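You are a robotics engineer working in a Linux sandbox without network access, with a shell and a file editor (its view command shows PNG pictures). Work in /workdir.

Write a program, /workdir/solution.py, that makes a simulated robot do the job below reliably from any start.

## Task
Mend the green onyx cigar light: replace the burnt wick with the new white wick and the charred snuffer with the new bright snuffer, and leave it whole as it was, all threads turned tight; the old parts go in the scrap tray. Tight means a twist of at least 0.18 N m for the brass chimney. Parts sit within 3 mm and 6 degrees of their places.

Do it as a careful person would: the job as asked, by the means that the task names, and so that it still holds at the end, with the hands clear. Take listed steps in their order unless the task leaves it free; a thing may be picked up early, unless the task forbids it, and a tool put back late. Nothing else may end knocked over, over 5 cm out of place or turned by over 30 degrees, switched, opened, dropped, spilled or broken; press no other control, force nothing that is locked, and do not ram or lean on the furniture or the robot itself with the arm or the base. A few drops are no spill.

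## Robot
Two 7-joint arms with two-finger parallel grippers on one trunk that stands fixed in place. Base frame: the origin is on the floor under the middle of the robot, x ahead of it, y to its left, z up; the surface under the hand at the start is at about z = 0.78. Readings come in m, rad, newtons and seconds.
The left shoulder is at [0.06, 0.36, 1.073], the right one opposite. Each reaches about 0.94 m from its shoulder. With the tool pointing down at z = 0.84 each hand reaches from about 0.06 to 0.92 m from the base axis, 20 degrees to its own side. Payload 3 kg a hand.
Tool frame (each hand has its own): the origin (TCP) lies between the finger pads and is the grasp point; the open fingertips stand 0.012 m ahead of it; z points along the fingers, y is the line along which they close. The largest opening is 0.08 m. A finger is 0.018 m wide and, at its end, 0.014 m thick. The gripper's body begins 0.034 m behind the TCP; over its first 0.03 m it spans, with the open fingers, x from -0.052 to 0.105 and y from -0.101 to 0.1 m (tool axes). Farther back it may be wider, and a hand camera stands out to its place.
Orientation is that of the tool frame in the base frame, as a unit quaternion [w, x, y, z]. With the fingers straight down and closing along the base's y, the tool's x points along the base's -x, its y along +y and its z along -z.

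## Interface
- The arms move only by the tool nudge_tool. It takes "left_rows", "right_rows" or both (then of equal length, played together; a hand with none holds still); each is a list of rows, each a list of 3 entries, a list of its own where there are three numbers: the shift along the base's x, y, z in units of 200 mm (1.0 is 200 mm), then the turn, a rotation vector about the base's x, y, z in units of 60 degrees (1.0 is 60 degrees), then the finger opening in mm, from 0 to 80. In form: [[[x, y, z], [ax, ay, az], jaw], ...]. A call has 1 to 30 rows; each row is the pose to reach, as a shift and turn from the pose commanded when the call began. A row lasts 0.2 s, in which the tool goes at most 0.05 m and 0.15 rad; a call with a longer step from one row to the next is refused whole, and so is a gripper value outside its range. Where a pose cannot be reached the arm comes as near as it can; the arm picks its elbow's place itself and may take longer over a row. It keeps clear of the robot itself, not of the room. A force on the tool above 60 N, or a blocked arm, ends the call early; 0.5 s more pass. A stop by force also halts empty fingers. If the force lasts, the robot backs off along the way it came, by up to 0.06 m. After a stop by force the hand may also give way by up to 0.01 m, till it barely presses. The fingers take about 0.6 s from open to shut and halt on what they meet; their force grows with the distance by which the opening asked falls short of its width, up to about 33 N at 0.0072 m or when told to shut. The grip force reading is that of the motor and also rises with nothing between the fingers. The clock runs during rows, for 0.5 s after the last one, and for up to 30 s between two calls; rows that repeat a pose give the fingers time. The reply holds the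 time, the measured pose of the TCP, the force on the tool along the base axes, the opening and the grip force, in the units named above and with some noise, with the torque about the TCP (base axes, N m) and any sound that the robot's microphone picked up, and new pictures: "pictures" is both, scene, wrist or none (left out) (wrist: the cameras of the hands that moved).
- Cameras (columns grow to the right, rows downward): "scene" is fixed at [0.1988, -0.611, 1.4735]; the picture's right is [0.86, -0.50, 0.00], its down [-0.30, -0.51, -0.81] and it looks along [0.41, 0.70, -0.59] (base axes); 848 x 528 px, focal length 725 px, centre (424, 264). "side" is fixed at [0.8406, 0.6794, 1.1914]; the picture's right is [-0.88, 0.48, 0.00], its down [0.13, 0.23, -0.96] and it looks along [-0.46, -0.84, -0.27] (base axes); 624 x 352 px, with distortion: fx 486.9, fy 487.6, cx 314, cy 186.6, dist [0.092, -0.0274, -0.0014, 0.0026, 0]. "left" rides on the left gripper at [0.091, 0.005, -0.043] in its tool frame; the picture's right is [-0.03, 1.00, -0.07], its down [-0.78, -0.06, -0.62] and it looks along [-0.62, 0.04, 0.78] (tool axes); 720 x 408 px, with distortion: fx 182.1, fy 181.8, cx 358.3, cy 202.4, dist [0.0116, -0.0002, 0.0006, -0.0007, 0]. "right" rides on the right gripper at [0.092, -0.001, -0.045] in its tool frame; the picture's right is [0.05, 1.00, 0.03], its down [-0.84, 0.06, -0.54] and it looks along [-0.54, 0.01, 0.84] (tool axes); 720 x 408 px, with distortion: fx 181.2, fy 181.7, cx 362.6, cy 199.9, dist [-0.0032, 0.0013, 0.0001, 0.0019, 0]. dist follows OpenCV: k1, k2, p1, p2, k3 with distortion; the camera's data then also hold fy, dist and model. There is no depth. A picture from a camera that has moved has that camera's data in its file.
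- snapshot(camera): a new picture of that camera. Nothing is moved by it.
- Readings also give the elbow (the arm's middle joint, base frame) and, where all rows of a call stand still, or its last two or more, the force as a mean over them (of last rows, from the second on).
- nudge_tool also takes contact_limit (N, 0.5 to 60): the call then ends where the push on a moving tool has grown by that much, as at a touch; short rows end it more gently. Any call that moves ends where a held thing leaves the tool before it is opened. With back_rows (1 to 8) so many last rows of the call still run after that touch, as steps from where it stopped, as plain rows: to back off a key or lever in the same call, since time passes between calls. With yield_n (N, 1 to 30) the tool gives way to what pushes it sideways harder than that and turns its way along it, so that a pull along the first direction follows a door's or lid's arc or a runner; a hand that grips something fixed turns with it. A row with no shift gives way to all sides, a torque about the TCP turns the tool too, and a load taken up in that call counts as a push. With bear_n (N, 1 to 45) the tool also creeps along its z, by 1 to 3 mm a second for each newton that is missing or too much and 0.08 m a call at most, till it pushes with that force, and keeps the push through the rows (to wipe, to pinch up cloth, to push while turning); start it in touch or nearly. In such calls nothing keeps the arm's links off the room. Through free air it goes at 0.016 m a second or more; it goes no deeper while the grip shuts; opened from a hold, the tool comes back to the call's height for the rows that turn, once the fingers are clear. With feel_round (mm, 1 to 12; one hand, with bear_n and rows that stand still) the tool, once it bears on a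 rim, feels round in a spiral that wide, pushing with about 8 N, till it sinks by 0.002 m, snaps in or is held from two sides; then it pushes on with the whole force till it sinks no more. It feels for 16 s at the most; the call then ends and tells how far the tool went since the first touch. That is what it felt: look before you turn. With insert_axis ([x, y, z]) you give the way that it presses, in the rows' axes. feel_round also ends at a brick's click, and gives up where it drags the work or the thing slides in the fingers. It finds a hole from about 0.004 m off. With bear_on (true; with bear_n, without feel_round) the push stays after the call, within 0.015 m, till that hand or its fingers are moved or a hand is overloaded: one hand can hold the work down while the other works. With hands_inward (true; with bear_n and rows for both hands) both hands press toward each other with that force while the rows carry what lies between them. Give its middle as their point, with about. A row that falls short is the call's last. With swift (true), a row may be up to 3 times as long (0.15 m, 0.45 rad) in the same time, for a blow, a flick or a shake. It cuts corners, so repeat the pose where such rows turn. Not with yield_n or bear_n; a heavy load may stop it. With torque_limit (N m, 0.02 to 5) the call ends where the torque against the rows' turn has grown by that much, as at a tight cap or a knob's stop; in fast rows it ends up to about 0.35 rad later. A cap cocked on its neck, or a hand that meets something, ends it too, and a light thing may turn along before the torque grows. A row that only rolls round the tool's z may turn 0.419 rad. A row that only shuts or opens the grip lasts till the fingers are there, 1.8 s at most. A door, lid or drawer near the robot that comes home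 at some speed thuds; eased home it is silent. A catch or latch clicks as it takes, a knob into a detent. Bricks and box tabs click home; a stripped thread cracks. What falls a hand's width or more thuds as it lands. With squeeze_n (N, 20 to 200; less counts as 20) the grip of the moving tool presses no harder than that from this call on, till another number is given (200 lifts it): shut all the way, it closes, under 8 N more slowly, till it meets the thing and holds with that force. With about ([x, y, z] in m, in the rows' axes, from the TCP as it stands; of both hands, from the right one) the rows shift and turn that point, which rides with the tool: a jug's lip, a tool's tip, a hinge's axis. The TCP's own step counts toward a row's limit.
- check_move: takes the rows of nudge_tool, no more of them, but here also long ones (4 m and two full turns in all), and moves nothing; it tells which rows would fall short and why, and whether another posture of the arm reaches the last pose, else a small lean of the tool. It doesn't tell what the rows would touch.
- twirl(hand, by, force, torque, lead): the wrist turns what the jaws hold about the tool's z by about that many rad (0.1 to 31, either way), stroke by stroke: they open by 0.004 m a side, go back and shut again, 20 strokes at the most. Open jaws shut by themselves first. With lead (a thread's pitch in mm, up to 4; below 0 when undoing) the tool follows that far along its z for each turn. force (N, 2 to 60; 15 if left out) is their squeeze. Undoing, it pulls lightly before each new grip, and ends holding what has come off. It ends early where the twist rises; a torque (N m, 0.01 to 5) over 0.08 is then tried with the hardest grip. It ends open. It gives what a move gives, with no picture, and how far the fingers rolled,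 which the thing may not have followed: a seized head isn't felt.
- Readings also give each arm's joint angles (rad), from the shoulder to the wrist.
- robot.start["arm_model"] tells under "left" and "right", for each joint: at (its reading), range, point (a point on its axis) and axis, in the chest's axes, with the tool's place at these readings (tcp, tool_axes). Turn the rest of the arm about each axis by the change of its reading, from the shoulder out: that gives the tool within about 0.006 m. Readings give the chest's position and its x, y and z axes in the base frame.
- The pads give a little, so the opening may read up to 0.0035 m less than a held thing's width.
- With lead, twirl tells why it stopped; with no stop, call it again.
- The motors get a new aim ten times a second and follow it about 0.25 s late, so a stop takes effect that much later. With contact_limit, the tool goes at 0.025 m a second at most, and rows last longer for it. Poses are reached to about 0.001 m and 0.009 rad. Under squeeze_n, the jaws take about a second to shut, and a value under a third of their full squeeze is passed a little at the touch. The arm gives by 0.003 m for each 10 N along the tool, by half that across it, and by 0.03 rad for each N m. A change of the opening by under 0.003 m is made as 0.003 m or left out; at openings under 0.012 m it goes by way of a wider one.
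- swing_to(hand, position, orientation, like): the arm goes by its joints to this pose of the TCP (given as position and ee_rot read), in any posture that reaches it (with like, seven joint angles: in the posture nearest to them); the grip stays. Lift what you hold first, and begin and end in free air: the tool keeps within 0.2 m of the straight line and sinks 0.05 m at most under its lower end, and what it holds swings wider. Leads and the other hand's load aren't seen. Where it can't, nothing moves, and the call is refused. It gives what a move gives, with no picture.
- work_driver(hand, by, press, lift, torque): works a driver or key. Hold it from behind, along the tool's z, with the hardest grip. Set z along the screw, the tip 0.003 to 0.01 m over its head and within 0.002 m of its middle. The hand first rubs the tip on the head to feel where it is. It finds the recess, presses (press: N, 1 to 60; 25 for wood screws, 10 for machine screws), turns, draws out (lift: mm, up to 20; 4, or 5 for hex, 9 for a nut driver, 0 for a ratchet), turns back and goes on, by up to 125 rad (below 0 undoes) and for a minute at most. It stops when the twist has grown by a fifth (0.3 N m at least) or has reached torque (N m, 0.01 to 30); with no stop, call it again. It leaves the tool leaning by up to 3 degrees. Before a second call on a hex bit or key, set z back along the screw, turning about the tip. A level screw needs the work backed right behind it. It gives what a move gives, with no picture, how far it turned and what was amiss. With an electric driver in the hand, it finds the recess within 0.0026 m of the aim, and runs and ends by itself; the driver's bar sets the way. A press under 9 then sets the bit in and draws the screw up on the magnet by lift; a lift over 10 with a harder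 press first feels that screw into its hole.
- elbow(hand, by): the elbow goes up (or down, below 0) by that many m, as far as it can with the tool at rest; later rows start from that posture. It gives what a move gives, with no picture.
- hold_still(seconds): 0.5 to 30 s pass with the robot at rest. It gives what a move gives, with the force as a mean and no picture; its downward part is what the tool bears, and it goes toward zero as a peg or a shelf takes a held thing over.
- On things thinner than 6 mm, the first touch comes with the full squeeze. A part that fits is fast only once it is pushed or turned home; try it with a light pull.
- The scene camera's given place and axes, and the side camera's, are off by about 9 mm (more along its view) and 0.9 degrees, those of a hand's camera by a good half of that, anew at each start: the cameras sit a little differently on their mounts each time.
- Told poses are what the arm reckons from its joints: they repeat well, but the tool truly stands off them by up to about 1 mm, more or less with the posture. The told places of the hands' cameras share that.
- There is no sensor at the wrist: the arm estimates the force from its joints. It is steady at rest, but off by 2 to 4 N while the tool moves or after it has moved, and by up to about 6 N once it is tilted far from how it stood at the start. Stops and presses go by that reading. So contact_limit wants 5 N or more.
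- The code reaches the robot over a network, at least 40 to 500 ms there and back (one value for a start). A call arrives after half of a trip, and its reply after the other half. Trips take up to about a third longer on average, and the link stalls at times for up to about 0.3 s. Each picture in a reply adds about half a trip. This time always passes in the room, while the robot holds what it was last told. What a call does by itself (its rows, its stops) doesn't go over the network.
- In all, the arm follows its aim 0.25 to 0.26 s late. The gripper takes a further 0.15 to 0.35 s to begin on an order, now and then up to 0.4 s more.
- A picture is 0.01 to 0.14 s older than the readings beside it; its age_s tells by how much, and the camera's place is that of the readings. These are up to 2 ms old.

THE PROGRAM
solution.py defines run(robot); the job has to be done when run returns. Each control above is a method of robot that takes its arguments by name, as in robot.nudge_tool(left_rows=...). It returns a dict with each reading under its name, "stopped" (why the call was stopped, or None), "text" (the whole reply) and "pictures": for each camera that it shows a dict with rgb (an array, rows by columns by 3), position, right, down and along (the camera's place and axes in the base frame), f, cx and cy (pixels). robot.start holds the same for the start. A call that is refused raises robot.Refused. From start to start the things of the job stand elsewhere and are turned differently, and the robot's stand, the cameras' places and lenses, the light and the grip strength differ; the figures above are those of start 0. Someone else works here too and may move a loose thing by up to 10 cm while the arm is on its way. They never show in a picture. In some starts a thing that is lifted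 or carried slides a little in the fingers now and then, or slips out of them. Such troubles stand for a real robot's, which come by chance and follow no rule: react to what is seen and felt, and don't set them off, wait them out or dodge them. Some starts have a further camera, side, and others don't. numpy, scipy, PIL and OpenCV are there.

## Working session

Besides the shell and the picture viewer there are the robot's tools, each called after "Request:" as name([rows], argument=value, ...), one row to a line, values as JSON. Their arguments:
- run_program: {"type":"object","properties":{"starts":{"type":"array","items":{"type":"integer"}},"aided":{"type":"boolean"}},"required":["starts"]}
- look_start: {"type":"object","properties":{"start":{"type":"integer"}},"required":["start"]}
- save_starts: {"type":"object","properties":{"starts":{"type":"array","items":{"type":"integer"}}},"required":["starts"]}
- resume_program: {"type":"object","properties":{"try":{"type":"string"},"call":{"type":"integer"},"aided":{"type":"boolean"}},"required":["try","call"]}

Start 0 reads:
time: 0.0
left_position: [0.6474, 0.2604, 1.0863]
left_ee_rot: [0.0, 0.001, 1.0, 0.0]
left_contact_force: [0.0, -0.1, -0.1]
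left_wrist_torque: [0.01, 0.0, 0.0]
left_finger_gap: 0.0799
left_gripper_force: 0.1
left_joint angles: [0.093, 0.133, 0.079, 1.861, -0.012, 1.148, 0.175]
left_elbow: [0.182, 0.3419, 1.3751]
right_position: [0.622, -0.2748, 1.1314]
right_ee_rot: [0.0, 0.001, 1.0, 0.0]
right_contact_force: [0.0, 0.1, 0.0]
right_wrist_torque: [0.03, 0.01, 0.03]
right_finger_gap: 0.0799
right_gripper_force: 0.1
right_joint angles: [0.082, 0.026, 0.07, 1.88, -0.002, 1.236, 0.154]
right_elbow: [0.15, -0.347, 1.387]
chest position: [-0.0001, -0.0, 1.0729]
chest axes: [[1.0, -0.0004, 0.0], [0.0004, 1.0, 0.0], [0.0, 0.0, 1.0]]
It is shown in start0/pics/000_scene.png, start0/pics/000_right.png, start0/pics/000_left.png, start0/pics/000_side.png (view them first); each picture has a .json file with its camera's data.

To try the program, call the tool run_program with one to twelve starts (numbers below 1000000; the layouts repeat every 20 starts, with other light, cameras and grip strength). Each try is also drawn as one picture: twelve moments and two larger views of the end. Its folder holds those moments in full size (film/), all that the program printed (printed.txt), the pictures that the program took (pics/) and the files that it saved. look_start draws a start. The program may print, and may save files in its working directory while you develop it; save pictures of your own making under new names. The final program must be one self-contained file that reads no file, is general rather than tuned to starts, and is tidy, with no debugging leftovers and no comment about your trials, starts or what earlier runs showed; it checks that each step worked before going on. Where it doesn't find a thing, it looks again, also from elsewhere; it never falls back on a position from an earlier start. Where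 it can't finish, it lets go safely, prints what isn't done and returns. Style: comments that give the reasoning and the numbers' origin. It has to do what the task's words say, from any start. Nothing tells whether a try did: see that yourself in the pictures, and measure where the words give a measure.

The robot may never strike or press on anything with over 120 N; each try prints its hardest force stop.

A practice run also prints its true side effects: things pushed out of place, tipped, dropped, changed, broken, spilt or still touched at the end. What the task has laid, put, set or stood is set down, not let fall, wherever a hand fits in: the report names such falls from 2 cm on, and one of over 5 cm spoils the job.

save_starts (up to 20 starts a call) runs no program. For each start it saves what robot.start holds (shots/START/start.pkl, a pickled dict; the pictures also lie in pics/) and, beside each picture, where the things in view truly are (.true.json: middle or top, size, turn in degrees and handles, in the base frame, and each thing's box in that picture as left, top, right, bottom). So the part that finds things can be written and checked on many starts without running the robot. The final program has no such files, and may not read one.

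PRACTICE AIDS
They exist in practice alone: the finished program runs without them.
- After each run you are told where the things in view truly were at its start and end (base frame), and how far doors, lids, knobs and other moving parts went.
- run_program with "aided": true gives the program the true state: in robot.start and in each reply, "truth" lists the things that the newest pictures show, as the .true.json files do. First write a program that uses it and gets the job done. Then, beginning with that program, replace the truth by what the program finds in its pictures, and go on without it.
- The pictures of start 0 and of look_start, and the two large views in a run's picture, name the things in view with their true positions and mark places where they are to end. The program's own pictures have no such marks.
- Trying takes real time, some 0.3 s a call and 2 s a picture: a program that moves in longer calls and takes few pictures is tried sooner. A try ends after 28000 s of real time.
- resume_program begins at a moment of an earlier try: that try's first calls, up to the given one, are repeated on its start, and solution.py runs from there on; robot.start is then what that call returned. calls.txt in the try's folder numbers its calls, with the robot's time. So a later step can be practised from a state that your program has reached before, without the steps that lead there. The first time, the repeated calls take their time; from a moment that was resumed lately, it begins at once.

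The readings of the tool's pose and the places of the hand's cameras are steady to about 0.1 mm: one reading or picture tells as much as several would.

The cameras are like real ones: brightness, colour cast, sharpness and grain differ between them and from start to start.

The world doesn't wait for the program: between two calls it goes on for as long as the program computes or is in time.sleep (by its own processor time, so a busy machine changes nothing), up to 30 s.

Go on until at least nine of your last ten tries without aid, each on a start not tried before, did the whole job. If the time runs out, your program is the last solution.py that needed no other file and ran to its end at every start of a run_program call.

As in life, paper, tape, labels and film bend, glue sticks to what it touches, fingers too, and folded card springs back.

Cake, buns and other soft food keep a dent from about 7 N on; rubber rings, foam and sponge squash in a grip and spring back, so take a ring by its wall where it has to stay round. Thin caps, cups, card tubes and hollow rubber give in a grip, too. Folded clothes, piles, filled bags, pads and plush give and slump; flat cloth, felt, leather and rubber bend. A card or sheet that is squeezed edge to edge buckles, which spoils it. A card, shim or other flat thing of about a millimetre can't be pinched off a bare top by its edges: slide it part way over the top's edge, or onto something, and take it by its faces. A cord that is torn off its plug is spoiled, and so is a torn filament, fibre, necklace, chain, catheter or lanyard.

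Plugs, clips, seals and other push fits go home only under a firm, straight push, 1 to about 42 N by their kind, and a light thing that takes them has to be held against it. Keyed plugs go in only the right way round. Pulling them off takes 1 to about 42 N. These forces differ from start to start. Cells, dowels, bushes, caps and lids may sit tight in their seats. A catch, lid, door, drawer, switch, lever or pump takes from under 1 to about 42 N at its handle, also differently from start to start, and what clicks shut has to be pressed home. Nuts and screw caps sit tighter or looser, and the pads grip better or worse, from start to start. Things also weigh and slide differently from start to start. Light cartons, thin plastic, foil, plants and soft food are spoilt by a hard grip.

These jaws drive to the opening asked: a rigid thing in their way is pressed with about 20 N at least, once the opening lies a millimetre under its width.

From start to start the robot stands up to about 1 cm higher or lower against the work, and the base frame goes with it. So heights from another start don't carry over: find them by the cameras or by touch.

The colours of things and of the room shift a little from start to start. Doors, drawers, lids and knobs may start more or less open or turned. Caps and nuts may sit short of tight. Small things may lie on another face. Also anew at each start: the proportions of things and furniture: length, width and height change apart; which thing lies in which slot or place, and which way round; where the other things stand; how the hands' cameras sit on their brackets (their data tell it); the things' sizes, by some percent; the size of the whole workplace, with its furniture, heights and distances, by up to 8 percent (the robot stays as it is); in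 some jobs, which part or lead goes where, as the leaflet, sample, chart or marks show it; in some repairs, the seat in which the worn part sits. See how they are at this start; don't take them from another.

```bash
cd /workdir; ls -laR . | head -50; cat start0/pics/*.json; nproc; free -g; python3 -c "import cv2, scipy, numpy; print(cv2.__version__, scipy.__version__, numpy.__version__)"
```

```text
.:
total 16
drwxr-xr-x  4 agent agent 4096 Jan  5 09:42 .
drwxr-xr-x 22 root  root  4096 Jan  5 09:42 ..
drwxr-xr-x  2 agent agent 4096 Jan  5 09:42 pics
drwxr-xr-x  3 agent agent 4096 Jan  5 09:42 start0

./pics:
total 8
drwxr-xr-x 2 agent agent 4096 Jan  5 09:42 .
drwxr-xr-x 4 agent agent 4096 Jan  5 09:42 ..

./start0:
total 12
drwxr-xr-x 3 agent agent 4096 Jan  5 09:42 .
drwxr-xr-x 4 agent agent 4096 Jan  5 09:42 ..
drwxr-xr-x 2 agent agent 4096 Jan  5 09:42 pics

./start0/pics:
total 1812
drwxr-xr-x 2 agent agent   4096 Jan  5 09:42 .
drwxr-xr-x 3 agent agent   4096 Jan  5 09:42 ..
-rw-r--r-- 1 agent agent    273 Jan  1  1970 000_left.json
-rw-r--r-- 1 agent agent 369849 Jan  1  1970 000_left.png
-rw-r--r-- 1 agent agent    277 Jan  1  1970 000_right.json
-rw-r--r-- 1 agent agent 421775 Jan  1  1970 000_right.png
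-rw-r--r-- 1 agent agent    197 Jan  1  1970 000_scene.json
-rw-r--r-- 1 agent agent 707181 Jan  1  1970 000_scene.png
-rw-r--r-- 1 agent agent    275 Jan  1  1970 000_side.json
-rw-r--r-- 1 agent agent 325799 Jan  1  1970 000_side.png
{"position": [0.5566, 0.2642, 1.13], "right": [0.0295, 0.9971, 0.07], "down": [0.7851, -0.0665, 0.6158], "along": [0.6187, 0.0368, -0.7847], "f": 182.1, "cx": 358.3, "cy": 202.4, "fy": 181.8, "dist": [0.0116, -0.0002, 0.0006, -0.0007, 0], "model": "radial", "age_s": 0.047}{"position": [0.5302, -0.275, 1.1761], "right": [-0.0463, 0.9986, -0.0249], "down": [0.8434, 0.0525, 0.5347], "along": [0.5353, 0.0038, -0.8447], "f": 181.2, "cx": 362.6, "cy": 199.9, "fy": 181.7, "dist": [-0.0032, 0.0013, 0.0001, 0.0019, 0], "model": "radial", "age_s": 0.041}{"position": [0.1988, -0.611, 1.4735], "right": [0.8645, -0.5026, 0.0], "down": [-0.2974, -0.5116, -0.8061], "along": [0.4051, 0.6969, -0.5918], "f": 725.3, "cx": 424.0, "cy": 264.0, "age_s": 0.03}{"position": [0.8406, 0.6794, 1.1914], "right": [-0.8762, 0.482, 0.0], "down": [0.1291, 0.2347, -0.9635], "along": [-0.4644, -0.8441, -0.2679], "f": 486.9, "cx": 314.0, "cy": 186.6, "fy": 487.6, "dist": [0.092, -0.0274, -0.0014, 0.0026, 0], "model": "radial", "age_s": 0.044}2
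               total        used        free      shared  buff/cache   available
Mem:               3           0           3           0           0           3
Swap:              0           0           0
4.12.0 1.16.1 2.3.5
```

View /workdir/start0/pics/000_scene.png

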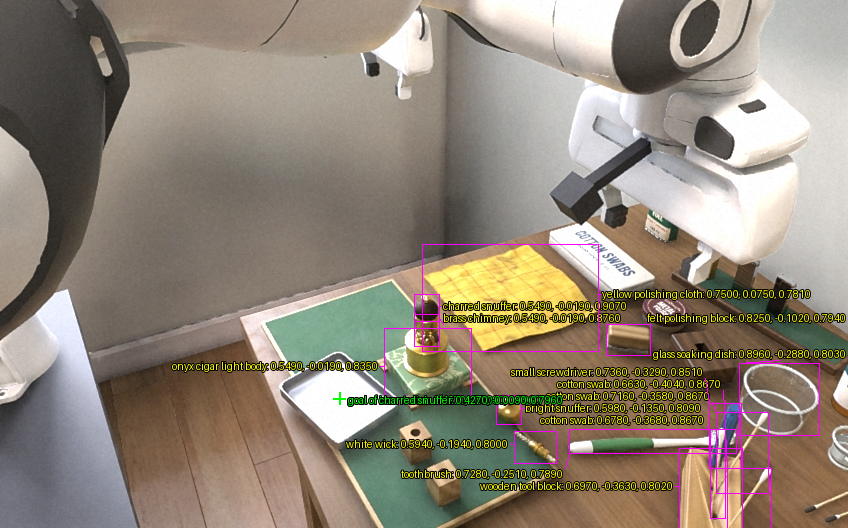

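View /workdir/start0/pics/000_right.png

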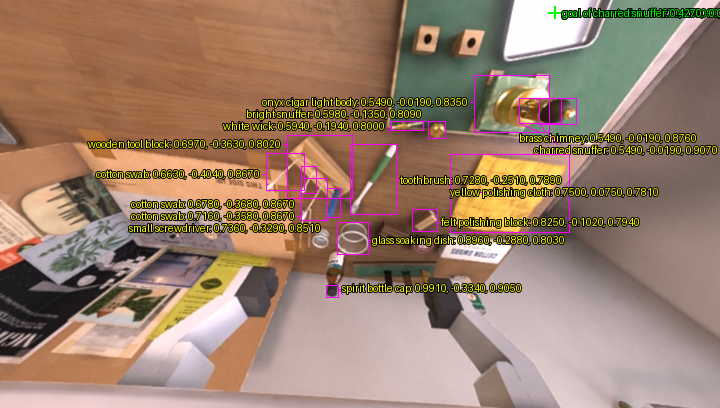

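View /workdir/start0/pics/000_left.png

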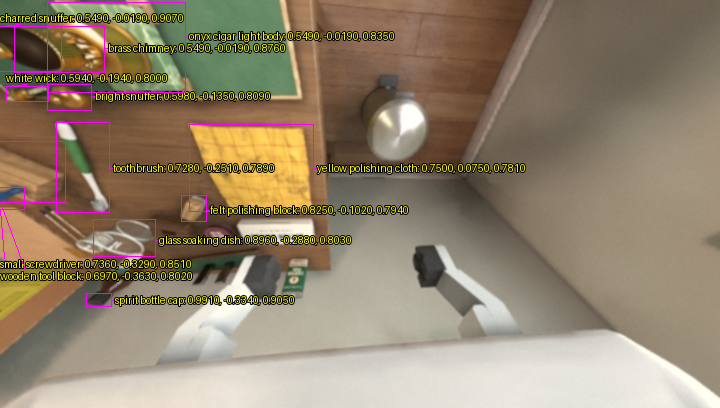

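View /workdir/start0/pics/000_side.png

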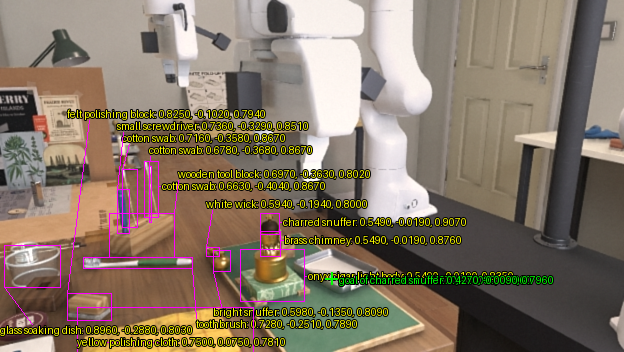

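Request:
save_starts(starts=[0,1,2,3,4,5,6,7,8,9,10,11,12,13,14,15,16,17,18,19])

```text
shots/0: start.pkl, pics/000_scene.true.json, pics/000_right.true.json, pics/000_left.true.json, pics/000_side.true.json
shots/1: start.pkl, pics/000_scene.true.json, pics/000_right.true.json, pics/000_left.true.json, pics/000_side.true.json
shots/2: start.pkl, pics/000_scene.true.json, pics/000_right.true.json, pics/000_left.true.json, pics/000_side.true.json
shots/3: start.pkl, pics/000_scene.true.json, pics/000_right.true.json, pics/000_left.true.json, pics/000_side.true.json
shots/4: start.pkl, pics/000_scene.true.json, pics/000_right.true.json, pics/000_left.true.json, pics/000_side.true.json
shots/5: start.pkl, pics/000_scene.true.json, pics/000_right.true.json, pics/000_left.true.json, pics/000_side.true.json
shots/6: start.pkl, pics/000_scene.true.json, pics/000_right.true.json, pics/000_left.true.json, pics/000_side.true.json
shots/7: start.pkl, pics/000_scene.true.json, pics/000_right.true.json, pics/000_left.true.json, pics/000_side.true.json
shots/8: start.pkl, pics/000_scene.true.json, pics/000_right.true.json, pics/000_left.true.json, pics/000_side.true.json
shots/9: start.pkl, pics/000_scene.true.json, pics/000_right.true.json, pics/000_left.true.json, pics/000_side.true.json
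shots/10: start.pkl, pics/000_scene.true.json, pics/000_right.true.json, pics/000_left.true.json, pics/000_side.true.json
shots/11: start.pkl, pics/000_scene.true.json, pics/000_right.true.json, pics/000_left.true.json, pics/000_side.true.json
shots/12: start.pkl, pics/000_scene.true.json, pics/000_right.true.json, pics/000_left.true.json, pics/000_side.true.json
shots/13: start.pkl, pics/000_scene.true.json, pics/000_right.true.json, pics/000_left.true.json, pics/000_side.true.json
shots/14: start.pkl, pics/000_scene.true.json, pics/000_right.true.json, pics/000_left.true.json, pics/000_side.true.json
shots/15: start.pkl, pics/000_scene.true.json, pics/000_right.true.json, pics/000_left.true.json, pics/000_side.true.json
shots/16: start.pkl, pics/000_scene.true.json, pics/000_right.true.json, pics/000_left.true.json, pics/000_side.true.json
shots/17: start.pkl, pics/000_scene.true.json, pics/000_right.true.json, pics/000_left.true.json, pics/000_side.true.json
shots/18: start.pkl, pics/000_scene.true.json, pics/000_right.true.json, pics/000_left.true.json, pics/000_side.true.json
shots/19: start.pkl, pics/000_scene.true.json, pics/000_right.true.json, pics/000_left.true.json, pics/000_side.true.json
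```

```bash
cd /workdir; ls shots shots/0 shots/0/pics; cat shots/0/pics/*scene.true.json
```

```text
shots:
0
1
10
11
12
13
14
15
16
17
18
19
2
3
4
5
6
7
8
9

shots/0:
pics
start.pkl

shots/0/pics:
000_left.json
000_left.png
000_left.true.json
000_right.json
000_right.png
000_right.true.json
000_scene.json
000_scene.png
000_scene.true.json
000_side.json
000_side.png
000_side.true.json
{"time_s": 0.0, "things": [{"name": "white wick", "centre": [0.594, -0.194, 0.8], "size": [0.016, 0.016, 0.06], "yaw": 13.0, "tilt": 90, "foot_top_z": [0.79, 0.809], "box": [514, 431, 556, 463]}, {"name": "brass chimney", "centre": [0.549, -0.019, 0.876], "size": [0.031, 0.031, 0.04], "yaw": -91.0, "tilt": 0, "foot_top_z": [0.856, 0.896], "box": [414, 314, 439, 346]}, {"name": "bright snuffer", "centre": [0.598, -0.135, 0.809], "size": [0.03, 0.03, 0.035], "yaw": -81.0, "tilt": 0, "foot_top_z": [0.792, 0.827], "box": [496, 395, 521, 424]}, {"name": "charred snuffer", "centre": [0.549, -0.019, 0.907], "size": [0.03, 0.03, 0.035], "yaw": -91.0, "tilt": 0, "foot_top_z": [0.89, 0.925], "box": [414, 294, 439, 321]}, {"name": "scrap", "top": [0.427, -0.009, 0.796], "size": [0.094, 0.125], "yaw": -168.0}, {"name": "cotton swab", "centre": [0.678, -0.368, 0.867], "size": [0.005, 0.005, 0.163], "yaw": 131.0, "tilt": 172, "foot_top_z": [0.786, 0.949], "box": [710, 429, 725, 518]}, {"name": "cotton swab", "centre": [0.716, -0.358, 0.867], "size": [0.005, 0.005, 0.163], "yaw": 131.0, "tilt": 172, "foot_top_z": [0.786, 0.949], "box": [716, 412, 768, 493]}, {"name": "cotton swab", "centre": [0.663, -0.404, 0.867], "size": [0.005, 0.005, 0.163], "yaw": 131.0, "tilt": 172, "foot_top_z": [0.786, 0.949], "box": [727, 468, 771, 528]}, {"name": "small screwdriver", "centre": [0.736, -0.329, 0.851], "size":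 [0.013, 0.013, 0.125], "yaw": -29.0, "tilt": 0, "foot_top_z": [0.788, 0.914], "box": [709, 403, 741, 468]}, {"name": "wooden tool block", "centre": [0.697, -0.363, 0.802], "size": [0.054, 0.139, 0.044], "yaw": -49.0, "tilt": 0, "foot_top_z": [0.78, 0.823], "box": [679, 448, 742, 528]}, {"name": "toothbrush", "centre": [0.728, -0.251, 0.789], "size": [0.202, 0.016, 0.018], "yaw": -26.0, "tilt": 0, "foot_top_z": [0.78, 0.798], "handles": [[0.691, -0.234, 0.784]], "box": [569, 429, 736, 453]}, {"name": "yellow polishing cloth", "centre": [0.75, 0.075, 0.781], "corners": [[0.837, -0.028, 0.781], [0.851, 0.166, 0.781], [0.657, 0.181, 0.781], [0.643, -0.013, 0.781]], "top_z": 0.782, "own_corners": [[0.657, 0.181, 0.781], [0.643, -0.013, 0.781], [0.837, -0.028, 0.781], [0.851, 0.166, 0.781]], "lies_open": 1.0, "box": [422, 244, 598, 351]}, {"name": "onyx cigar light body", "centre": [0.549, -0.019, 0.835], "size": [0.084, 0.084, 0.087], "yaw": -91.0, "tilt": 0, "foot_top_z": [0.792, 0.879], "box": [384, 328, 471, 403]}, {"name": "felt polishing block", "centre": [0.825, -0.102, 0.794], "size": [0.055, 0.027, 0.029], "yaw": -41.0, "tilt": 0, "foot_top_z": [0.78, 0.809], "box": [606, 324, 650, 355]}, {"name": "glass soaking dish", "centre": [0.896, -0.288, 0.803], "size": [0.085, 0.083, 0.046], "yaw": -94.0, "tilt": 0, "foot_top_z": [0.78, 0.825], "box": [739, 363, 819, 435]}, {"name": "spirit bottle cap", "centre": [0.991, -0.334, 0.905], "size": [0.028, 0.028, 0.016], "yaw": -37.0, "tilt": 0, "foot_top_z": [0.897, 0.913]}]}
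```

```bash
cd /workdir; cat > /tmp/a.py <<'E'
import json,pickle,glob,numpy as np
for s in range(20):
    T={}
    for f in glob.glob(f'shots/{s}/pics/*.true.json'):
        for t in json.load(open(f))['things']: T[t['name']]=t
    d=pickle.load(open(f'shots/{s}/start.pkl','rb'))
    print(s,list(d['pictures']), d['left_position'],d['right_position'], d['pictures']['scene']['position'],d['pictures']['scene']['rgb'].shape, d['pictures']['right']['rgb'].shape,d['pictures']['right']['f'])
    for n in T:
        if any(k in n for k in('wick','chim','snuf','scrap','onyx')):
            t=dict(T[n]);t.pop('box',0);print('   ',list(t.values()))
    print('    others',[n for n in T if not any(k in n for k in('wick','chim','snuf','scrap','onyx'))])
d=pickle.load(open(f'shots/0/start.pkl','rb'))
for k in d:
    if k!='pictures': print(k,d[k])
print({k:v for k,v in d['pictures']['right'].items() if k!='rgb'})
E
python3 /tmp/a.py
```

```text
0 ['scene', 'right', 'left', 'side'] [0.6474, 0.2604, 1.0863] [0.622, -0.2748, 1.1314] [ 0.1988 -0.611   1.4735] (528, 848, 3) (408, 720, 3) 181.2
    ['white wick', [0.594, -0.194, 0.8], [0.016, 0.016, 0.06], 13.0, 90, [0.79, 0.809]]
    ['brass chimney', [0.549, -0.019, 0.876], [0.031, 0.031, 0.04], -91.0, 0, [0.856, 0.896]]
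    ['bright snuffer', [0.598, -0.135, 0.809], [0.03, 0.03, 0.035], -81.0, 0, [0.792, 0.827]]
    ['charred snuffer', [0.549, -0.019, 0.907], [0.03, 0.03, 0.035], -91.0, 0, [0.89, 0.925]]
    ['scrap', [0.427, -0.009, 0.796], [0.094, 0.125], -168.0]
    ['onyx cigar light body', [0.549, -0.019, 0.835], [0.084, 0.084, 0.087], -91.0, 0, [0.792, 0.879]]
    others ['cotton swab', 'small screwdriver', 'wooden tool block', 'toothbrush', 'yellow polishing cloth', 'felt polishing block', 'glass soaking dish', 'spirit bottle cap']
1 ['scene', 'right', 'left', 'side'] [0.5432, 0.2929, 1.0583] [0.6557, -0.1785, 1.0674] [ 0.4916 -0.6117  1.3157] (528, 848, 3) (408, 720, 3) 242.7
    ['white wick', [0.503, -0.042, 0.717], [0.014, 0.014, 0.054], -135.0, 90, [0.708, 0.725]]
    ['brass chimney', [0.626, 0.079, 0.785], [0.028, 0.028, 0.036], -93.0, 0, [0.767, 0.802]]
    ['bright snuffer', [0.523, -0.005, 0.725], [0.027, 0.027, 0.031], 129.0, 0, [0.71, 0.741]]
    ['charred snuffer', [0.626, 0.079, 0.813], [0.027, 0.027, 0.031], -93.0, 0, [0.797, 0.828]]
    ['scrap', [0.614, 0.209, 0.713], [0.084, 0.111], 179.0]
    ['scrap tray', [0.614, 0.209, 0.718], [0.09, 0.116, 0.016], 179.0, 0, [0.71, 0.726]]
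    ['onyx cigar light body', [0.626, 0.079, 0.748], [0.075, 0.075, 0.077], -93.0, 0, [0.71, 0.787]]
    others ['cotton swab', 'small screwdriver', 'wooden tool block', 'toothbrush', 'green job board', 'yellow polishing cloth']
2 ['scene', 'right', 'left', 'side'] [0.6355, 0.1911, 1.0887] [0.4425, -0.328, 1.0543] [ 0.8391 -0.6173  1.3529] (528, 848, 3) (408, 720, 3) 225.2
    ['white wick', [0.702, -0.104, 0.769], [0.016, 0.016, 0.058], -94.0, 0, [0.74, 0.798]]
    ['brass chimney', [0.621, -0.13, 0.833], [0.03, 0.03, 0.039], -97.0, 0, [0.813, 0.852]]
    ['bright snuffer', [0.566, -0.272, 0.769], [0.029, 0.029, 0.034], 86.0, 0, [0.752, 0.786]]
    ['charred snuffer', [0.621, -0.13, 0.864], [0.029, 0.029, 0.034], -97.0, 0, [0.847, 0.881]]
    ['scrap', [0.598, 0.001, 0.755], [0.092, 0.121], 121.0]
    ['scrap tray', [0.598, 0.001, 0.76], [0.097, 0.127, 0.018], 121.0, 0, [0.752, 0.769]]
    ['onyx cigar light body', [0.621, -0.13, 0.794], [0.082, 0.082, 0.084], -97.0, 0, [0.752, 0.836]]
    others ['cotton swab', 'green job board', 'small screwdriver', 'wooden tool block', 'toothbrush']
3 ['scene', 'right', 'left', 'side'] [0.5099, 0.201, 1.0292] [0.481, -0.3028, 1.0972] [ 0.9254 -0.5227  1.3744] (528, 848, 3) (408, 720, 3) 238.2
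    ['white wick', [0.582, -0.312, 0.734], [0.015, 0.015, 0.055], -100.0, 90, [0.724, 0.744]]
    ['brass chimney', [0.648, -0.051, 0.813], [0.028, 0.028, 0.036], -94.0, 0, [0.795, 0.832]]
    ['bright snuffer', [0.634, -0.16, 0.753], [0.027, 0.027, 0.032], -2.0, 0, [0.737, 0.769]]
    ['charred snuffer', [0.648, -0.051, 0.842], [0.027, 0.027, 0.032], -94.0, 0, [0.826, 0.858]]
    ['scrap', [0.611, 0.07, 0.741], [0.085, 0.113], -172.0]
    ['scrap tray', [0.611, 0.07, 0.746], [0.091, 0.118, 0.016], -172.0, 0, [0.737, 0.754]]
    ['onyx cigar light body', [0.648, -0.051, 0.777], [0.076, 0.076, 0.079], -94.0, 0, [0.737, 0.816]]
    others ['cotton swab', 'green job board', 'small screwdriver', 'wooden tool block', 'yellow polishing cloth']
4 ['scene', 'right', 'left', 'side'] [0.5642, 0.3725, 1.0554] [0.6254, -0.1534, 1.1394] [0.7674 0.4703 1.6055] (528, 848, 3) (408, 720, 3) 227.8
    ['white wick', [0.571, -0.129, 0.805], [0.016, 0.016, 0.061], 105.0, 90, [0.795, 0.815]]
    ['brass chimney', [0.666, 0.049, 0.882], [0.031, 0.031, 0.041], -80.0, 0, [0.862, 0.903]]
    ['bright snuffer', [0.743, 0.078, 0.803], [0.031, 0.031, 0.036], -172.0, 0, [0.785, 0.821]]
    ['charred snuffer', [0.666, 0.049, 0.914], [0.031, 0.031, 0.036], -80.0, 0, [0.897, 0.932]]
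    ['scrap', [0.628, 0.184, 0.801], [0.096, 0.127], 93.0]
    ['scrap tray', [0.628, 0.184, 0.806], [0.102, 0.133, 0.018], 93.0, 0, [0.797, 0.815]]
    ['onyx cigar light body', [0.666, 0.049, 0.841], [0.086, 0.086, 0.088], -80.0, 0, [0.797, 0.885]]
    others ['cotton swab', 'small screwdriver', 'green job board', 'toothbrush', 'yellow polishing cloth', 'wooden tool block']
5 ['scene', 'right', 'left', 'side'] [0.601, 0.153, 1.0763] [0.5767, -0.3537, 1.078] [ 0.251  -0.5485  1.4519] (528, 848, 3) (408, 720, 3) 209.8
    ['white wick', [0.6, -0.07, 0.739], [0.015, 0.015, 0.055], 17.0, 90, [0.731, 0.748]]
    ['brass chimney', [0.665, -0.041, 0.809], [0.028, 0.028, 0.037], -85.0, 0, [0.791, 0.828]]
    ['bright snuffer', [0.651, -0.21, 0.748], [0.028, 0.028, 0.032], 111.0, 0, [0.732, 0.764]]
    ['charred snuffer', [0.665, -0.041, 0.838], [0.028, 0.028, 0.032], -85.0, 0, [0.822, 0.854]]
    ['scrap', [0.614, 0.08, 0.736], [0.087, 0.114], 60.0]
    ['scrap tray', [0.614, 0.08, 0.74], [0.092, 0.12, 0.017], 60.0, 0, [0.732, 0.749]]
    ['onyx cigar light body', [0.665, -0.041, 0.772], [0.078, 0.078, 0.08], -85.0, 0, [0.732, 0.812]]
    others ['cotton swab', 'small screwdriver', 'wooden tool block', 'green job board', 'yellow polishing cloth', 'toothbrush']
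6 ['scene', 'right', 'left', 'side'] [0.6243, 0.1656, 1.0108] [0.4664, -0.285, 1.0489] [0.3881 0.551  1.4026] (528, 848, 3) (408, 720, 3) 180.7
    ['white wick', [0.425, -0.199, 0.761], [0.015, 0.015, 0.058], 78.0, 90, [0.752, 0.77]]
    ['brass chimney', [0.524, -0.072, 0.834], [0.03, 0.03, 0.039], -97.0, 0, [0.815, 0.853]]
    ['bright snuffer', [0.535, -0.207, 0.77], [0.029, 0.029, 0.034], -39.0, 0, [0.753, 0.787]]
    ['charred snuffer', [0.524, -0.072, 0.865], [0.029, 0.029, 0.034], -97.0, 0, [0.848, 0.881]]
    ['scrap', [0.507, 0.055, 0.757], [0.091, 0.12], 66.0]
    ['scrap tray', [0.507, 0.055, 0.762], [0.097, 0.126, 0.017], 66.0, 0, [0.753, 0.771]]
    ['onyx cigar light body', [0.524, -0.072, 0.795], [0.081, 0.081, 0.084], -97.0, 0, [0.753, 0.837]]
    others ['cotton swab', 'small screwdriver', 'yellow polishing cloth', 'wooden tool block', 'toothbrush', 'green job board', 'swab tin lid']
7 ['scene', 'right', 'left', 'side'] [0.5375, 0.1639, 0.999] [0.5032, -0.3562, 0.953] [ 0.8967 -0.4731  1.3157] (528, 848, 3) (408, 720, 3) 228.2
    ['white wick', [0.567, -0.102, 0.719], [0.014, 0.014, 0.051], -72.0, 0, [0.693, 0.745]]
    ['brass chimney', [0.5, -0.056, 0.775], [0.026, 0.026, 0.034], -88.0, 0, [0.758, 0.792]]
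    ['bright snuffer', [0.544, -0.222, 0.718], [0.026, 0.026, 0.03], -119.0, 0, [0.704, 0.733]]
    ['charred snuffer', [0.5, -0.056, 0.802], [0.026, 0.026, 0.03], -88.0, 0, [0.787, 0.817]]
    ['scrap', [0.474, 0.062, 0.707], [0.08, 0.106], 79.0]
    ['scrap tray', [0.474, 0.062, 0.711], [0.085, 0.111, 0.015], 79.0, 0, [0.704, 0.719]]
    ['onyx cigar light body', [0.5, -0.056, 0.74], [0.072, 0.072, 0.074], -88.0, 0, [0.704, 0.777]]
    others ['cotton swab', 'small screwdriver', 'wooden tool block', 'toothbrush', 'yellow polishing cloth', 'glass spirit pot', 'green job board']
8 ['scene', 'right', 'left', 'side'] [0.4722, 0.2896, 1.0097] [0.6001, -0.201, 1.0173] [0.9609 0.4504 1.2704] (528, 848, 3) (408, 720, 3) 216.8
    ['white wick', [0.501, -0.083, 0.716], [0.015, 0.015, 0.055], -11.0, 90, [0.708, 0.725]]
    ['brass chimney', [0.634, 0.039, 0.785], [0.028, 0.028, 0.037], -89.0, 0, [0.767, 0.804]]
    ['bright snuffer', [0.707, 0.059, 0.714], [0.027, 0.027, 0.032], -169.0, 0, [0.698, 0.73]]
    ['charred snuffer', [0.634, 0.039, 0.814], [0.027, 0.027, 0.032], -89.0, 0, [0.798, 0.83]]
    ['scrap', [0.626, 0.159, 0.713], [0.086, 0.113], 10.0]
    ['scrap tray', [0.626, 0.159, 0.717], [0.091, 0.119, 0.016], 10.0, 0, [0.709, 0.726]]
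    ['onyx cigar light body', [0.634, 0.039, 0.749], [0.077, 0.077, 0.079], -89.0, 0, [0.709, 0.788]]
    others ['cotton swab', 'small screwdriver', 'wooden tool block', 'green job board', 'toothbrush']
9 ['scene', 'right', 'left', 'side'] [0.5967, 0.1719, 0.9687] [0.4895, -0.3052, 1.0287] [0.9811 0.3307 1.2599] (528, 848, 3) (408, 720, 3) 247.7
    ['white wick', [0.67, -0.146, 0.719], [0.014, 0.014, 0.053], 116.0, 90, [0.711, 0.728]]
    ['brass chimney', [0.627, -0.086, 0.786], [0.027, 0.027, 0.035], -91.0, 0, [0.769, 0.804]]
    ['bright snuffer', [0.56, -0.107, 0.729], [0.026, 0.026, 0.031], 111.0, 0, [0.713, 0.744]]
    ['charred snuffer', [0.627, -0.086, 0.814], [0.026, 0.026, 0.031], -91.0, 0, [0.799, 0.829]]
    ['scrap', [0.594, 0.029, 0.717], [0.082, 0.109], 75.0]
    ['scrap tray', [0.594, 0.029, 0.721], [0.088, 0.114, 0.016], 75.0, 0, [0.713, 0.729]]
    ['onyx cigar light body', [0.627, -0.086, 0.751], [0.074, 0.074, 0.076], -91.0, 0, [0.713, 0.789]]
    others ['cotton swab', 'green job board', 'yellow polishing cloth', 'small screwdriver', 'wooden tool block', 'toothbrush']
10 ['scene', 'right', 'left', 'side'] [0.5383, 0.0835, 0.9622] [0.4045, -0.3486, 1.0289] [ 0.4888 -0.6446  1.4739] (528, 848, 3) (408, 720, 3) 216.1
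    ['white wick', [0.672, -0.331, 0.707], [0.014, 0.014, 0.051], -160.0, 90, [0.699, 0.716]]
    ['brass chimney', [0.66, -0.15, 0.772], [0.026, 0.026, 0.034], -98.0, 0, [0.755, 0.789]]
    ['bright snuffer', [0.538, -0.187, 0.716], [0.026, 0.026, 0.03], 83.0, 0, [0.701, 0.731]]
    ['charred snuffer', [0.66, -0.15, 0.799], [0.026, 0.026, 0.03], -98.0, 0, [0.784, 0.814]]
    ['scrap', [0.644, -0.026, 0.704], [0.08, 0.106], 86.0]
    ['scrap tray', [0.644, -0.026, 0.708], [0.086, 0.111, 0.015], 86.0, 0, [0.701, 0.716]]
    ['onyx cigar light body', [0.66, -0.15, 0.738], [0.072, 0.072, 0.074], -98.0, 0, [0.701, 0.775]]
    others ['green job board', 'yellow polishing cloth']
11 ['scene', 'right', 'left', 'side'] [0.5031, 0.1549, 1.1108] [0.5436, -0.2372, 1.1036] [0.81   0.6748 1.7346] (528, 848, 3) (408, 720, 3) 271.9
    ['white wick', [0.624, -0.22, 0.831], [0.017, 0.017, 0.062], 123.0, 0, [0.8, 0.862]]
    ['brass chimney', [0.531, -0.028, 0.899], [0.032, 0.032, 0.041], -86.0, 0, [0.878, 0.92]]
    ['bright snuffer', [0.586, -0.168, 0.83], [0.031, 0.031, 0.036], -20.0, 0, [0.812, 0.848]]
    ['charred snuffer', [0.531, -0.028, 0.932], [0.031, 0.031, 0.036], -86.0, 0, [0.913, 0.95]]
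    ['scrap', [0.482, 0.095, 0.816], [0.098, 0.129], 105.0]
    ['scrap tray', [0.482, 0.095, 0.822], [0.104, 0.135, 0.019], 105.0, 0, [0.812, 0.831]]
    ['onyx cigar light body', [0.531, -0.028, 0.857], [0.087, 0.087, 0.09], -86.0, 0, [0.812, 0.902]]
    others ['cotton swab', 'small screwdriver', 'wooden tool block', 'toothbrush', 'green job board', 'yellow polishing cloth', 'felt polishing block']
12 ['scene', 'right', 'left', 'side'] [0.5892, 0.2385, 1.1616] [0.5652, -0.3619, 1.0854] [0.8903 0.3987 1.5025] (528, 848, 3) (408, 720, 3) 249.4
    ['white wick', [0.517, -0.222, 0.81], [0.016, 0.016, 0.06], -162.0, 90, [0.801, 0.82]]
    ['brass chimney', [0.664, -0.053, 0.886], [0.031, 0.031, 0.04], -97.0, 0, [0.866, 0.906]]
    ['bright snuffer', [0.558, -0.297, 0.802], [0.03, 0.03, 0.035], 109.0, 117, [0.779, 0.826]]
    ['charred snuffer', [0.664, -0.053, 0.917], [0.03, 0.03, 0.035], -97.0, 0, [0.9, 0.935]]
    ['scrap', [0.657, 0.066, 0.806], [0.094, 0.124], 104.0]
    ['scrap tray', [0.657, 0.066, 0.811], [0.1, 0.13, 0.018], 104.0, 0, [0.802, 0.82]]
    ['onyx cigar light body', [0.664, -0.053, 0.845], [0.084, 0.084, 0.086], -97.0, 0, [0.802, 0.889]]
    others ['cotton swab', 'small screwdriver', 'wooden tool block', 'toothbrush', 'green job board']
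13 ['scene', 'right', 'left', 'side'] [0.5196, -0.0045, 1.0122] [0.4533, -0.3712, 1.0619] [ 0.0459 -0.6333  1.2985] (528, 848, 3) (408, 720, 3) 215.8
    ['white wick', [0.477, -0.248, 0.72], [0.014, 0.014, 0.052], -91.0, 90, [0.712, 0.729]]
    ['brass chimney', [0.604, -0.189, 0.786], [0.027, 0.027, 0.035], -93.0, 0, [0.769, 0.804]]
    ['bright snuffer', [0.521, -0.228, 0.729], [0.026, 0.026, 0.03], -17.0, 0, [0.714, 0.744]]
    ['charred snuffer', [0.604, -0.189, 0.814], [0.026, 0.026, 0.03], -93.0, 0, [0.799, 0.829]]
    ['scrap', [0.596, -0.087, 0.717], [0.082, 0.108], 77.0]
    ['scrap tray', [0.596, -0.087, 0.721], [0.087, 0.113, 0.016], 77.0, 0, [0.714, 0.729]]
    ['onyx cigar light body', [0.604, -0.189, 0.751], [0.073, 0.073, 0.075], -93.0, 0, [0.714, 0.789]]
    others ['green job board', 'cotton swab', 'small screwdriver', 'yellow polishing cloth', 'wooden tool block', 'toothbrush']
14 ['scene', 'right', 'left', 'side'] [0.5187, 0.3102, 1.0883] [0.5988, -0.2025, 1.0131] [ 0.8616 -0.243   1.5344] (528, 848, 3) (408, 720, 3) 203.1
    ['white wick', [0.646, -0.005, 0.75], [0.015, 0.015, 0.054], -97.0, 90, [0.742, 0.759]]
    ['brass chimney', [0.663, 0.121, 0.819], [0.028, 0.028, 0.036], -87.0, 0, [0.801, 0.837]]
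    ['bright snuffer', [0.565, -0.056, 0.759], [0.027, 0.027, 0.032], -124.0, 0, [0.743, 0.775]]
    ['charred snuffer', [0.663, 0.121, 0.848], [0.027, 0.027, 0.032], -87.0, 0, [0.832, 0.864]]
    ['scrap', [0.643, 0.225, 0.747], [0.085, 0.113], -81.0]
    ['scrap tray', [0.643, 0.225, 0.751], [0.091, 0.118, 0.016], -81.0, 0, [0.743, 0.76]]
    ['onyx cigar light body', [0.663, 0.121, 0.782], [0.076, 0.076, 0.079], -87.0, 0, [0.743, 0.822]]
    others ['cotton swab', 'small screwdriver', 'wooden tool block', 'toothbrush', 'green job board']
15 ['scene', 'right', 'left', 'side'] [0.5235, 0.1716, 1.0638] [0.6039, -0.3391, 1.0853] [0.9413 0.6881 1.5991] (528, 848, 3) (408, 720, 3) 216.8
    ['white wick', [0.612, -0.256, 0.802], [0.016, 0.016, 0.059], -25.0, 90, [0.793, 0.811]]
    ['brass chimney', [0.565, -0.079, 0.876], [0.03, 0.03, 0.039], -85.0, 0, [0.856, 0.895]]
    ['bright snuffer', [0.545, -0.213, 0.811], [0.029, 0.029, 0.034], -126.0, 0, [0.794, 0.828]]
    ['charred snuffer', [0.565, -0.079, 0.907], [0.029, 0.029, 0.034], -85.0, 0, [0.889, 0.924]]
    ['scrap', [0.531, 0.046, 0.798], [0.092, 0.121], -68.0]
    ['scrap tray', [0.531, 0.046, 0.803], [0.098, 0.127, 0.018], -68.0, 0, [0.794, 0.812]]
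    ['onyx cigar light body', [0.565, -0.079, 0.836], [0.082, 0.082, 0.085], -85.0, 0, [0.794, 0.879]]
    others ['cotton swab', 'small screwdriver', 'wooden tool block', 'toothbrush', 'yellow polishing cloth', 'green job board', 'glass spirit pot']
16 ['scene', 'right', 'left', 'side'] [0.6706, 0.1529, 1.0421] [0.5565, -0.3583, 1.0636] [ 0.9747 -0.2639  1.5045] (528, 848, 3) (408, 720, 3) 223.2
    ['white wick', [0.598, -0.155, 0.764], [0.016, 0.016, 0.059], -34.0, 90, [0.755, 0.774]]
    ['brass chimney', [0.607, -0.084, 0.838], [0.03, 0.03, 0.039], -90.0, 0, [0.819, 0.858]]
    ['bright snuffer', [0.546, -0.326, 0.757], [0.029, 0.029, 0.034], 34.0, 117, [0.731, 0.783]]
    ['charred snuffer', [0.607, -0.084, 0.869], [0.029, 0.029, 0.034], -90.0, 0, [0.852, 0.886]]
    ['scrap', [0.586, 0.063, 0.761], [0.092, 0.121], -98.0]
    ['scrap tray', [0.586, 0.063, 0.766], [0.098, 0.127, 0.018], -98.0, 0, [0.757, 0.774]]
    ['onyx cigar light body', [0.607, -0.084, 0.799], [0.082, 0.082, 0.084], -90.0, 0, [0.757, 0.841]]
    others ['cotton swab', 'small screwdriver', 'wooden tool block', 'yellow polishing cloth', 'toothbrush', 'green job board', 'swab tin lid']
17 ['scene', 'right', 'left', 'side'] [0.612, 0.1566, 0.9967] [0.476, -0.2607, 0.9891] [ 0.9636 -0.2617  1.3594] (528, 848, 3) (408, 720, 3) 272.4
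    ['white wick', [0.405, -0.17, 0.745], [0.014, 0.014, 0.054], -10.0, 90, [0.737, 0.754]]
    ['brass chimney', [0.528, -0.102, 0.813], [0.028, 0.028, 0.036], -95.0, 0, [0.795, 0.831]]
    ['bright snuffer', [0.619, -0.05, 0.744], [0.027, 0.027, 0.031], 70.0, 4, [0.727, 0.76]]
    ['charred snuffer', [0.528, -0.102, 0.841], [0.027, 0.027, 0.031], -95.0, 0, [0.825, 0.857]]
    ['scrap', [0.523, 0.025, 0.742], [0.084, 0.111], -7.0]
    ['onyx cigar light body', [0.528, -0.102, 0.777], [0.075, 0.075, 0.077], -95.0, 0, [0.738, 0.816]]
    ['scrap tray', [0.523, 0.025, 0.746], [0.089, 0.116, 0.016], -7.0, 0, [0.738, 0.754]]
    others ['cotton swab', 'small screwdriver', 'green job board', 'wooden tool block', 'yellow polishing cloth', 'toothbrush', 'swab tin lid']
18 ['scene', 'right', 'left', 'side'] [0.5986, 0.1267, 1.0566] [0.5071, -0.37, 1.0797] [ 0.2421 -0.6355  1.5105] (528, 848, 3) (408, 720, 3) 242.3
    ['white wick', [0.361, -0.171, 0.749], [0.016, 0.016, 0.059], 126.0, 0, [0.72, 0.779]]
    ['brass chimney', [0.518, -0.077, 0.802], [0.03, 0.03, 0.04], -97.0, 0, [0.783, 0.822]]
    ['bright snuffer', [0.534, -0.2, 0.737], [0.03, 0.03, 0.035], -20.0, 0, [0.72, 0.754]]
    ['charred snuffer', [0.518, -0.077, 0.833], [0.03, 0.03, 0.035], -97.0, 0, [0.816, 0.851]]
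    ['scrap', [0.493, 0.081, 0.724], [0.093, 0.122], 81.0]
    ['scrap tray', [0.493, 0.081, 0.729], [0.099, 0.128, 0.018], 81.0, 0, [0.72, 0.738]]
    ['onyx cigar light body', [0.518, -0.077, 0.762], [0.083, 0.083, 0.085], -97.0, 0, [0.72, 0.805]]
    others ['cotton swab', 'small screwdriver', 'wooden tool block', 'yellow polishing cloth', 'toothbrush', 'green job board', 'swab tin lid']
19 ['scene', 'right', 'left', 'side'] [0.5014, 0.2599, 1.1512] [0.6202, -0.1736, 1.0925] [0.3712 0.9402 1.6104] (528, 848, 3) (408, 720, 3) 221.8
    ['white wick', [0.438, -0.05, 0.838], [0.016, 0.016, 0.059], -105.0, 0, [0.809, 0.868]]
    ['brass chimney', [0.615, 0.067, 0.903], [0.03, 0.03, 0.04], -87.0, 0, [0.883, 0.923]]
    ['bright snuffer', [0.49, 0.031, 0.838], [0.03, 0.03, 0.035], 27.0, 0, [0.821, 0.855]]
    ['charred snuffer', [0.615, 0.067, 0.934], [0.03, 0.03, 0.035], -87.0, 0, [0.917, 0.952]]
    ['scrap', [0.561, 0.204, 0.824], [0.093, 0.123], 112.0]
    ['scrap tray', [0.561, 0.204, 0.829], [0.099, 0.129, 0.018], 112.0, 0, [0.821, 0.838]]
    ['onyx cigar light body', [0.615, 0.067, 0.863], [0.083, 0.083, 0.086], -87.0, 0, [0.821, 0.906]]
    others ['cotton swab', 'toothbrush', 'small screwdriver', 'wooden tool block', 'green job board', 'glass spirit pot', 'yellow polishing cloth']
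stopped None
text time: 0.0
left_position: [0.6474, 0.2604, 1.0863]
left_ee_rot: [0.0, 0.001, 1.0, 0.0]
left_contact_force: [0.0, -0.1, -0.1]
left_wrist_torque: [0.01, 0.0, 0.0]
left_finger_gap: 0.0799
left_gripper_force: 0.1
left_joint angles: [0.093, 0.133, 0.079, 1.861, -0.012, 1.148, 0.175]
left_elbow: [0.182, 0.3419, 1.3751]
right_position: [0.622, -0.2748, 1.1314]
right_ee_rot: [0.0, 0.001, 1.0, 0.0]
right_contact_force: [0.0, 0.1, 0.0]
right_wrist_torque: [0.03, 0.01, 0.03]
right_finger_gap: 0.0799
right_gripper_force: 0.1
right_joint angles: [0.082, 0.026, 0.07, 1.88, -0.002, 1.236, 0.154]
right_elbow: [0.15, -0.347, 1.387]
chest position: [-0.0001, -0.0, 1.0729]
chest axes: [[1.0, -0.0004, 0.0], [0.0004, 1.0, 0.0], [0.0, 0.0, 1.0]]
time 0.0
left_position [0.6474, 0.2604, 1.0863]
left_ee_rot [0.0, 0.001, 1.0, 0.0]
left_contact_force [0.0, -0.1, -0.1]
left_wrist_torque [0.01, 0.0, 0.0]
left_finger_gap 0.0799
left_gripper_force 0.1
left_joint angles [0.093, 0.133, 0.079, 1.861, -0.012, 1.148, 0.175]
left_elbow [0.182, 0.3419, 1.3751]
right_position [0.622, -0.2748, 1.1314]
right_ee_rot [0.0, 0.001, 1.0, 0.0]
right_contact_force [0.0, 0.1, 0.0]
right_wrist_torque [0.03, 0.01, 0.03]
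right_finger_gap 0.0799
right_gripper_force 0.1
right_joint angles [0.082, 0.026, 0.07, 1.88, -0.002, 1.236, 0.154]
right_elbow [0.15, -0.347, 1.387]
chest position [-0.0001, -0.0, 1.0729]
chest axes [[1.0, -0.0004, 0.0], [0.0004, 1.0, 0.0], [0.0, 0.0, 1.0]]
arm_model {'left': {'at': [0.09303, 0.13317, 0.07871, 1.85982, -0.01204, 1.14895, 0.17523], 'range': [[-2.86234, 2.86234], [-1.72788, 1.72788], [-2.86234, 2.86234], [0.10472, 3.03687], [-2.86234, 2.86234], [-0.57596, 3.12414], [-3.64774, 2.07694]], 'point': [[0.06, 0.36, 0.0], [0.06, 0.36, 0.0], [0.1018, 0.3561, 0.3132], [0.1823, 0.3421, 0.3023], [0.5607, 0.2759, 0.2203], [0.5607, 0.2759, 0.2203], [0.6474, 0.2606, 0.1133]], 'axis': [[0.0, 0.0, -1.0], [0.0928, 0.9957, 0.0], [-0.1322, 0.0123, -0.9911], [0.1701, 0.9854, -0.0104], [-0.8983, 0.1594, 0.4094], [0.175, 0.9846, 0.0005], [-0.0002, -0.0005, 1.0]], 'slides': [False, False, False, False, False, False, False], 'tcp': [0.6474, 0.2606, 0.0133], 'tool_axes': [[-1.0, 0.0006, -0.0002], [0.0006, 1.0, 0.0005], [0.0002, 0.0005, -1.0]]}, 'right': {'at': [0.08203, 0.02618, 0.06981, 1.87989, -0.00192, 1.23569, 0.15429], 'range': [[-2.86234, 2.86234], [-1.72788, 1.72788], [-2.86234, 2.86234], [0.10472, 3.03687], [-2.86234, 2.86234], [-0.57596, 3.12414], [-3.64774, 2.07694]], 'point': [[0.06, -0.36, 0.0], [0.06, -0.36, 0.0], [0.0682, -0.3593, 0.3159], [0.1497, -0.3469, 0.3137], [0.535, -0.2878, 0.2654], [0.535, -0.2878, 0.2654], [0.622, -0.2745, 0.1584]], 'axis': [[0.0, 0.0, 1.0], [-0.0819, 0.9966, 0.0], [0.026, 0.0021, 0.9997], [-0.1512, 0.9885, 0.0018], [0.9334, 0.1434, -0.3289], [-0.1518, 0.9884, 0.0], [0.0, 0.0, -1.0]], 'slides': [False, False, False, False, False, False, False], 'tcp': [0.622, -0.2745, 0.0584], 'tool_axes': [[-1.0, 0.0018, 0.0], [0.0018, 1.0, 0.0], [0.0,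 0.0, -1.0]]}}
{'position': array([ 0.5302, -0.275 ,  1.1761]), 'right': array([-0.0463,  0.9986, -0.0249]), 'down': array([0.8434, 0.0525, 0.5347]), 'along': array([ 0.5353,  0.0038, -0.8447]), 'f': 181.2, 'cx': 362.6, 'cy': 199.9, 'fy': 181.7, 'dist': array([-0.0032,  0.0013,  0.0001,  0.0019,  0.    ]), 'model': 'radial', 'age_s': 0.041}
```

```bash
cd /workdir; mkdir -p v; cat > /tmp/b.py <<'E'
import cv2,numpy as np
for g in range(4):
    ims=[cv2.imread(f'shots/{s}/pics/000_scene.png') for s in range(g*6,min(20,g*6+6))]
    ims=[cv2.resize(i,(848,528)) for i in ims]
    while len(ims)<6: ims.append(ims[0]*0)
    cv2.imwrite(f'v/sc{g}.jpg',np.vstack([np.hstack(ims[i:i+2]) for i in (0,2,4)]))
i=cv2.imread('shots/0/pics/000_scene.png')[270:528,260:600]
cv2.imwrite('v/z.png',cv2.resize(i,None,fx=4,fy=4,interpolation=cv2.INTER_CUBIC))
E
python3 /tmp/b.py
```

```text
(no output)
```

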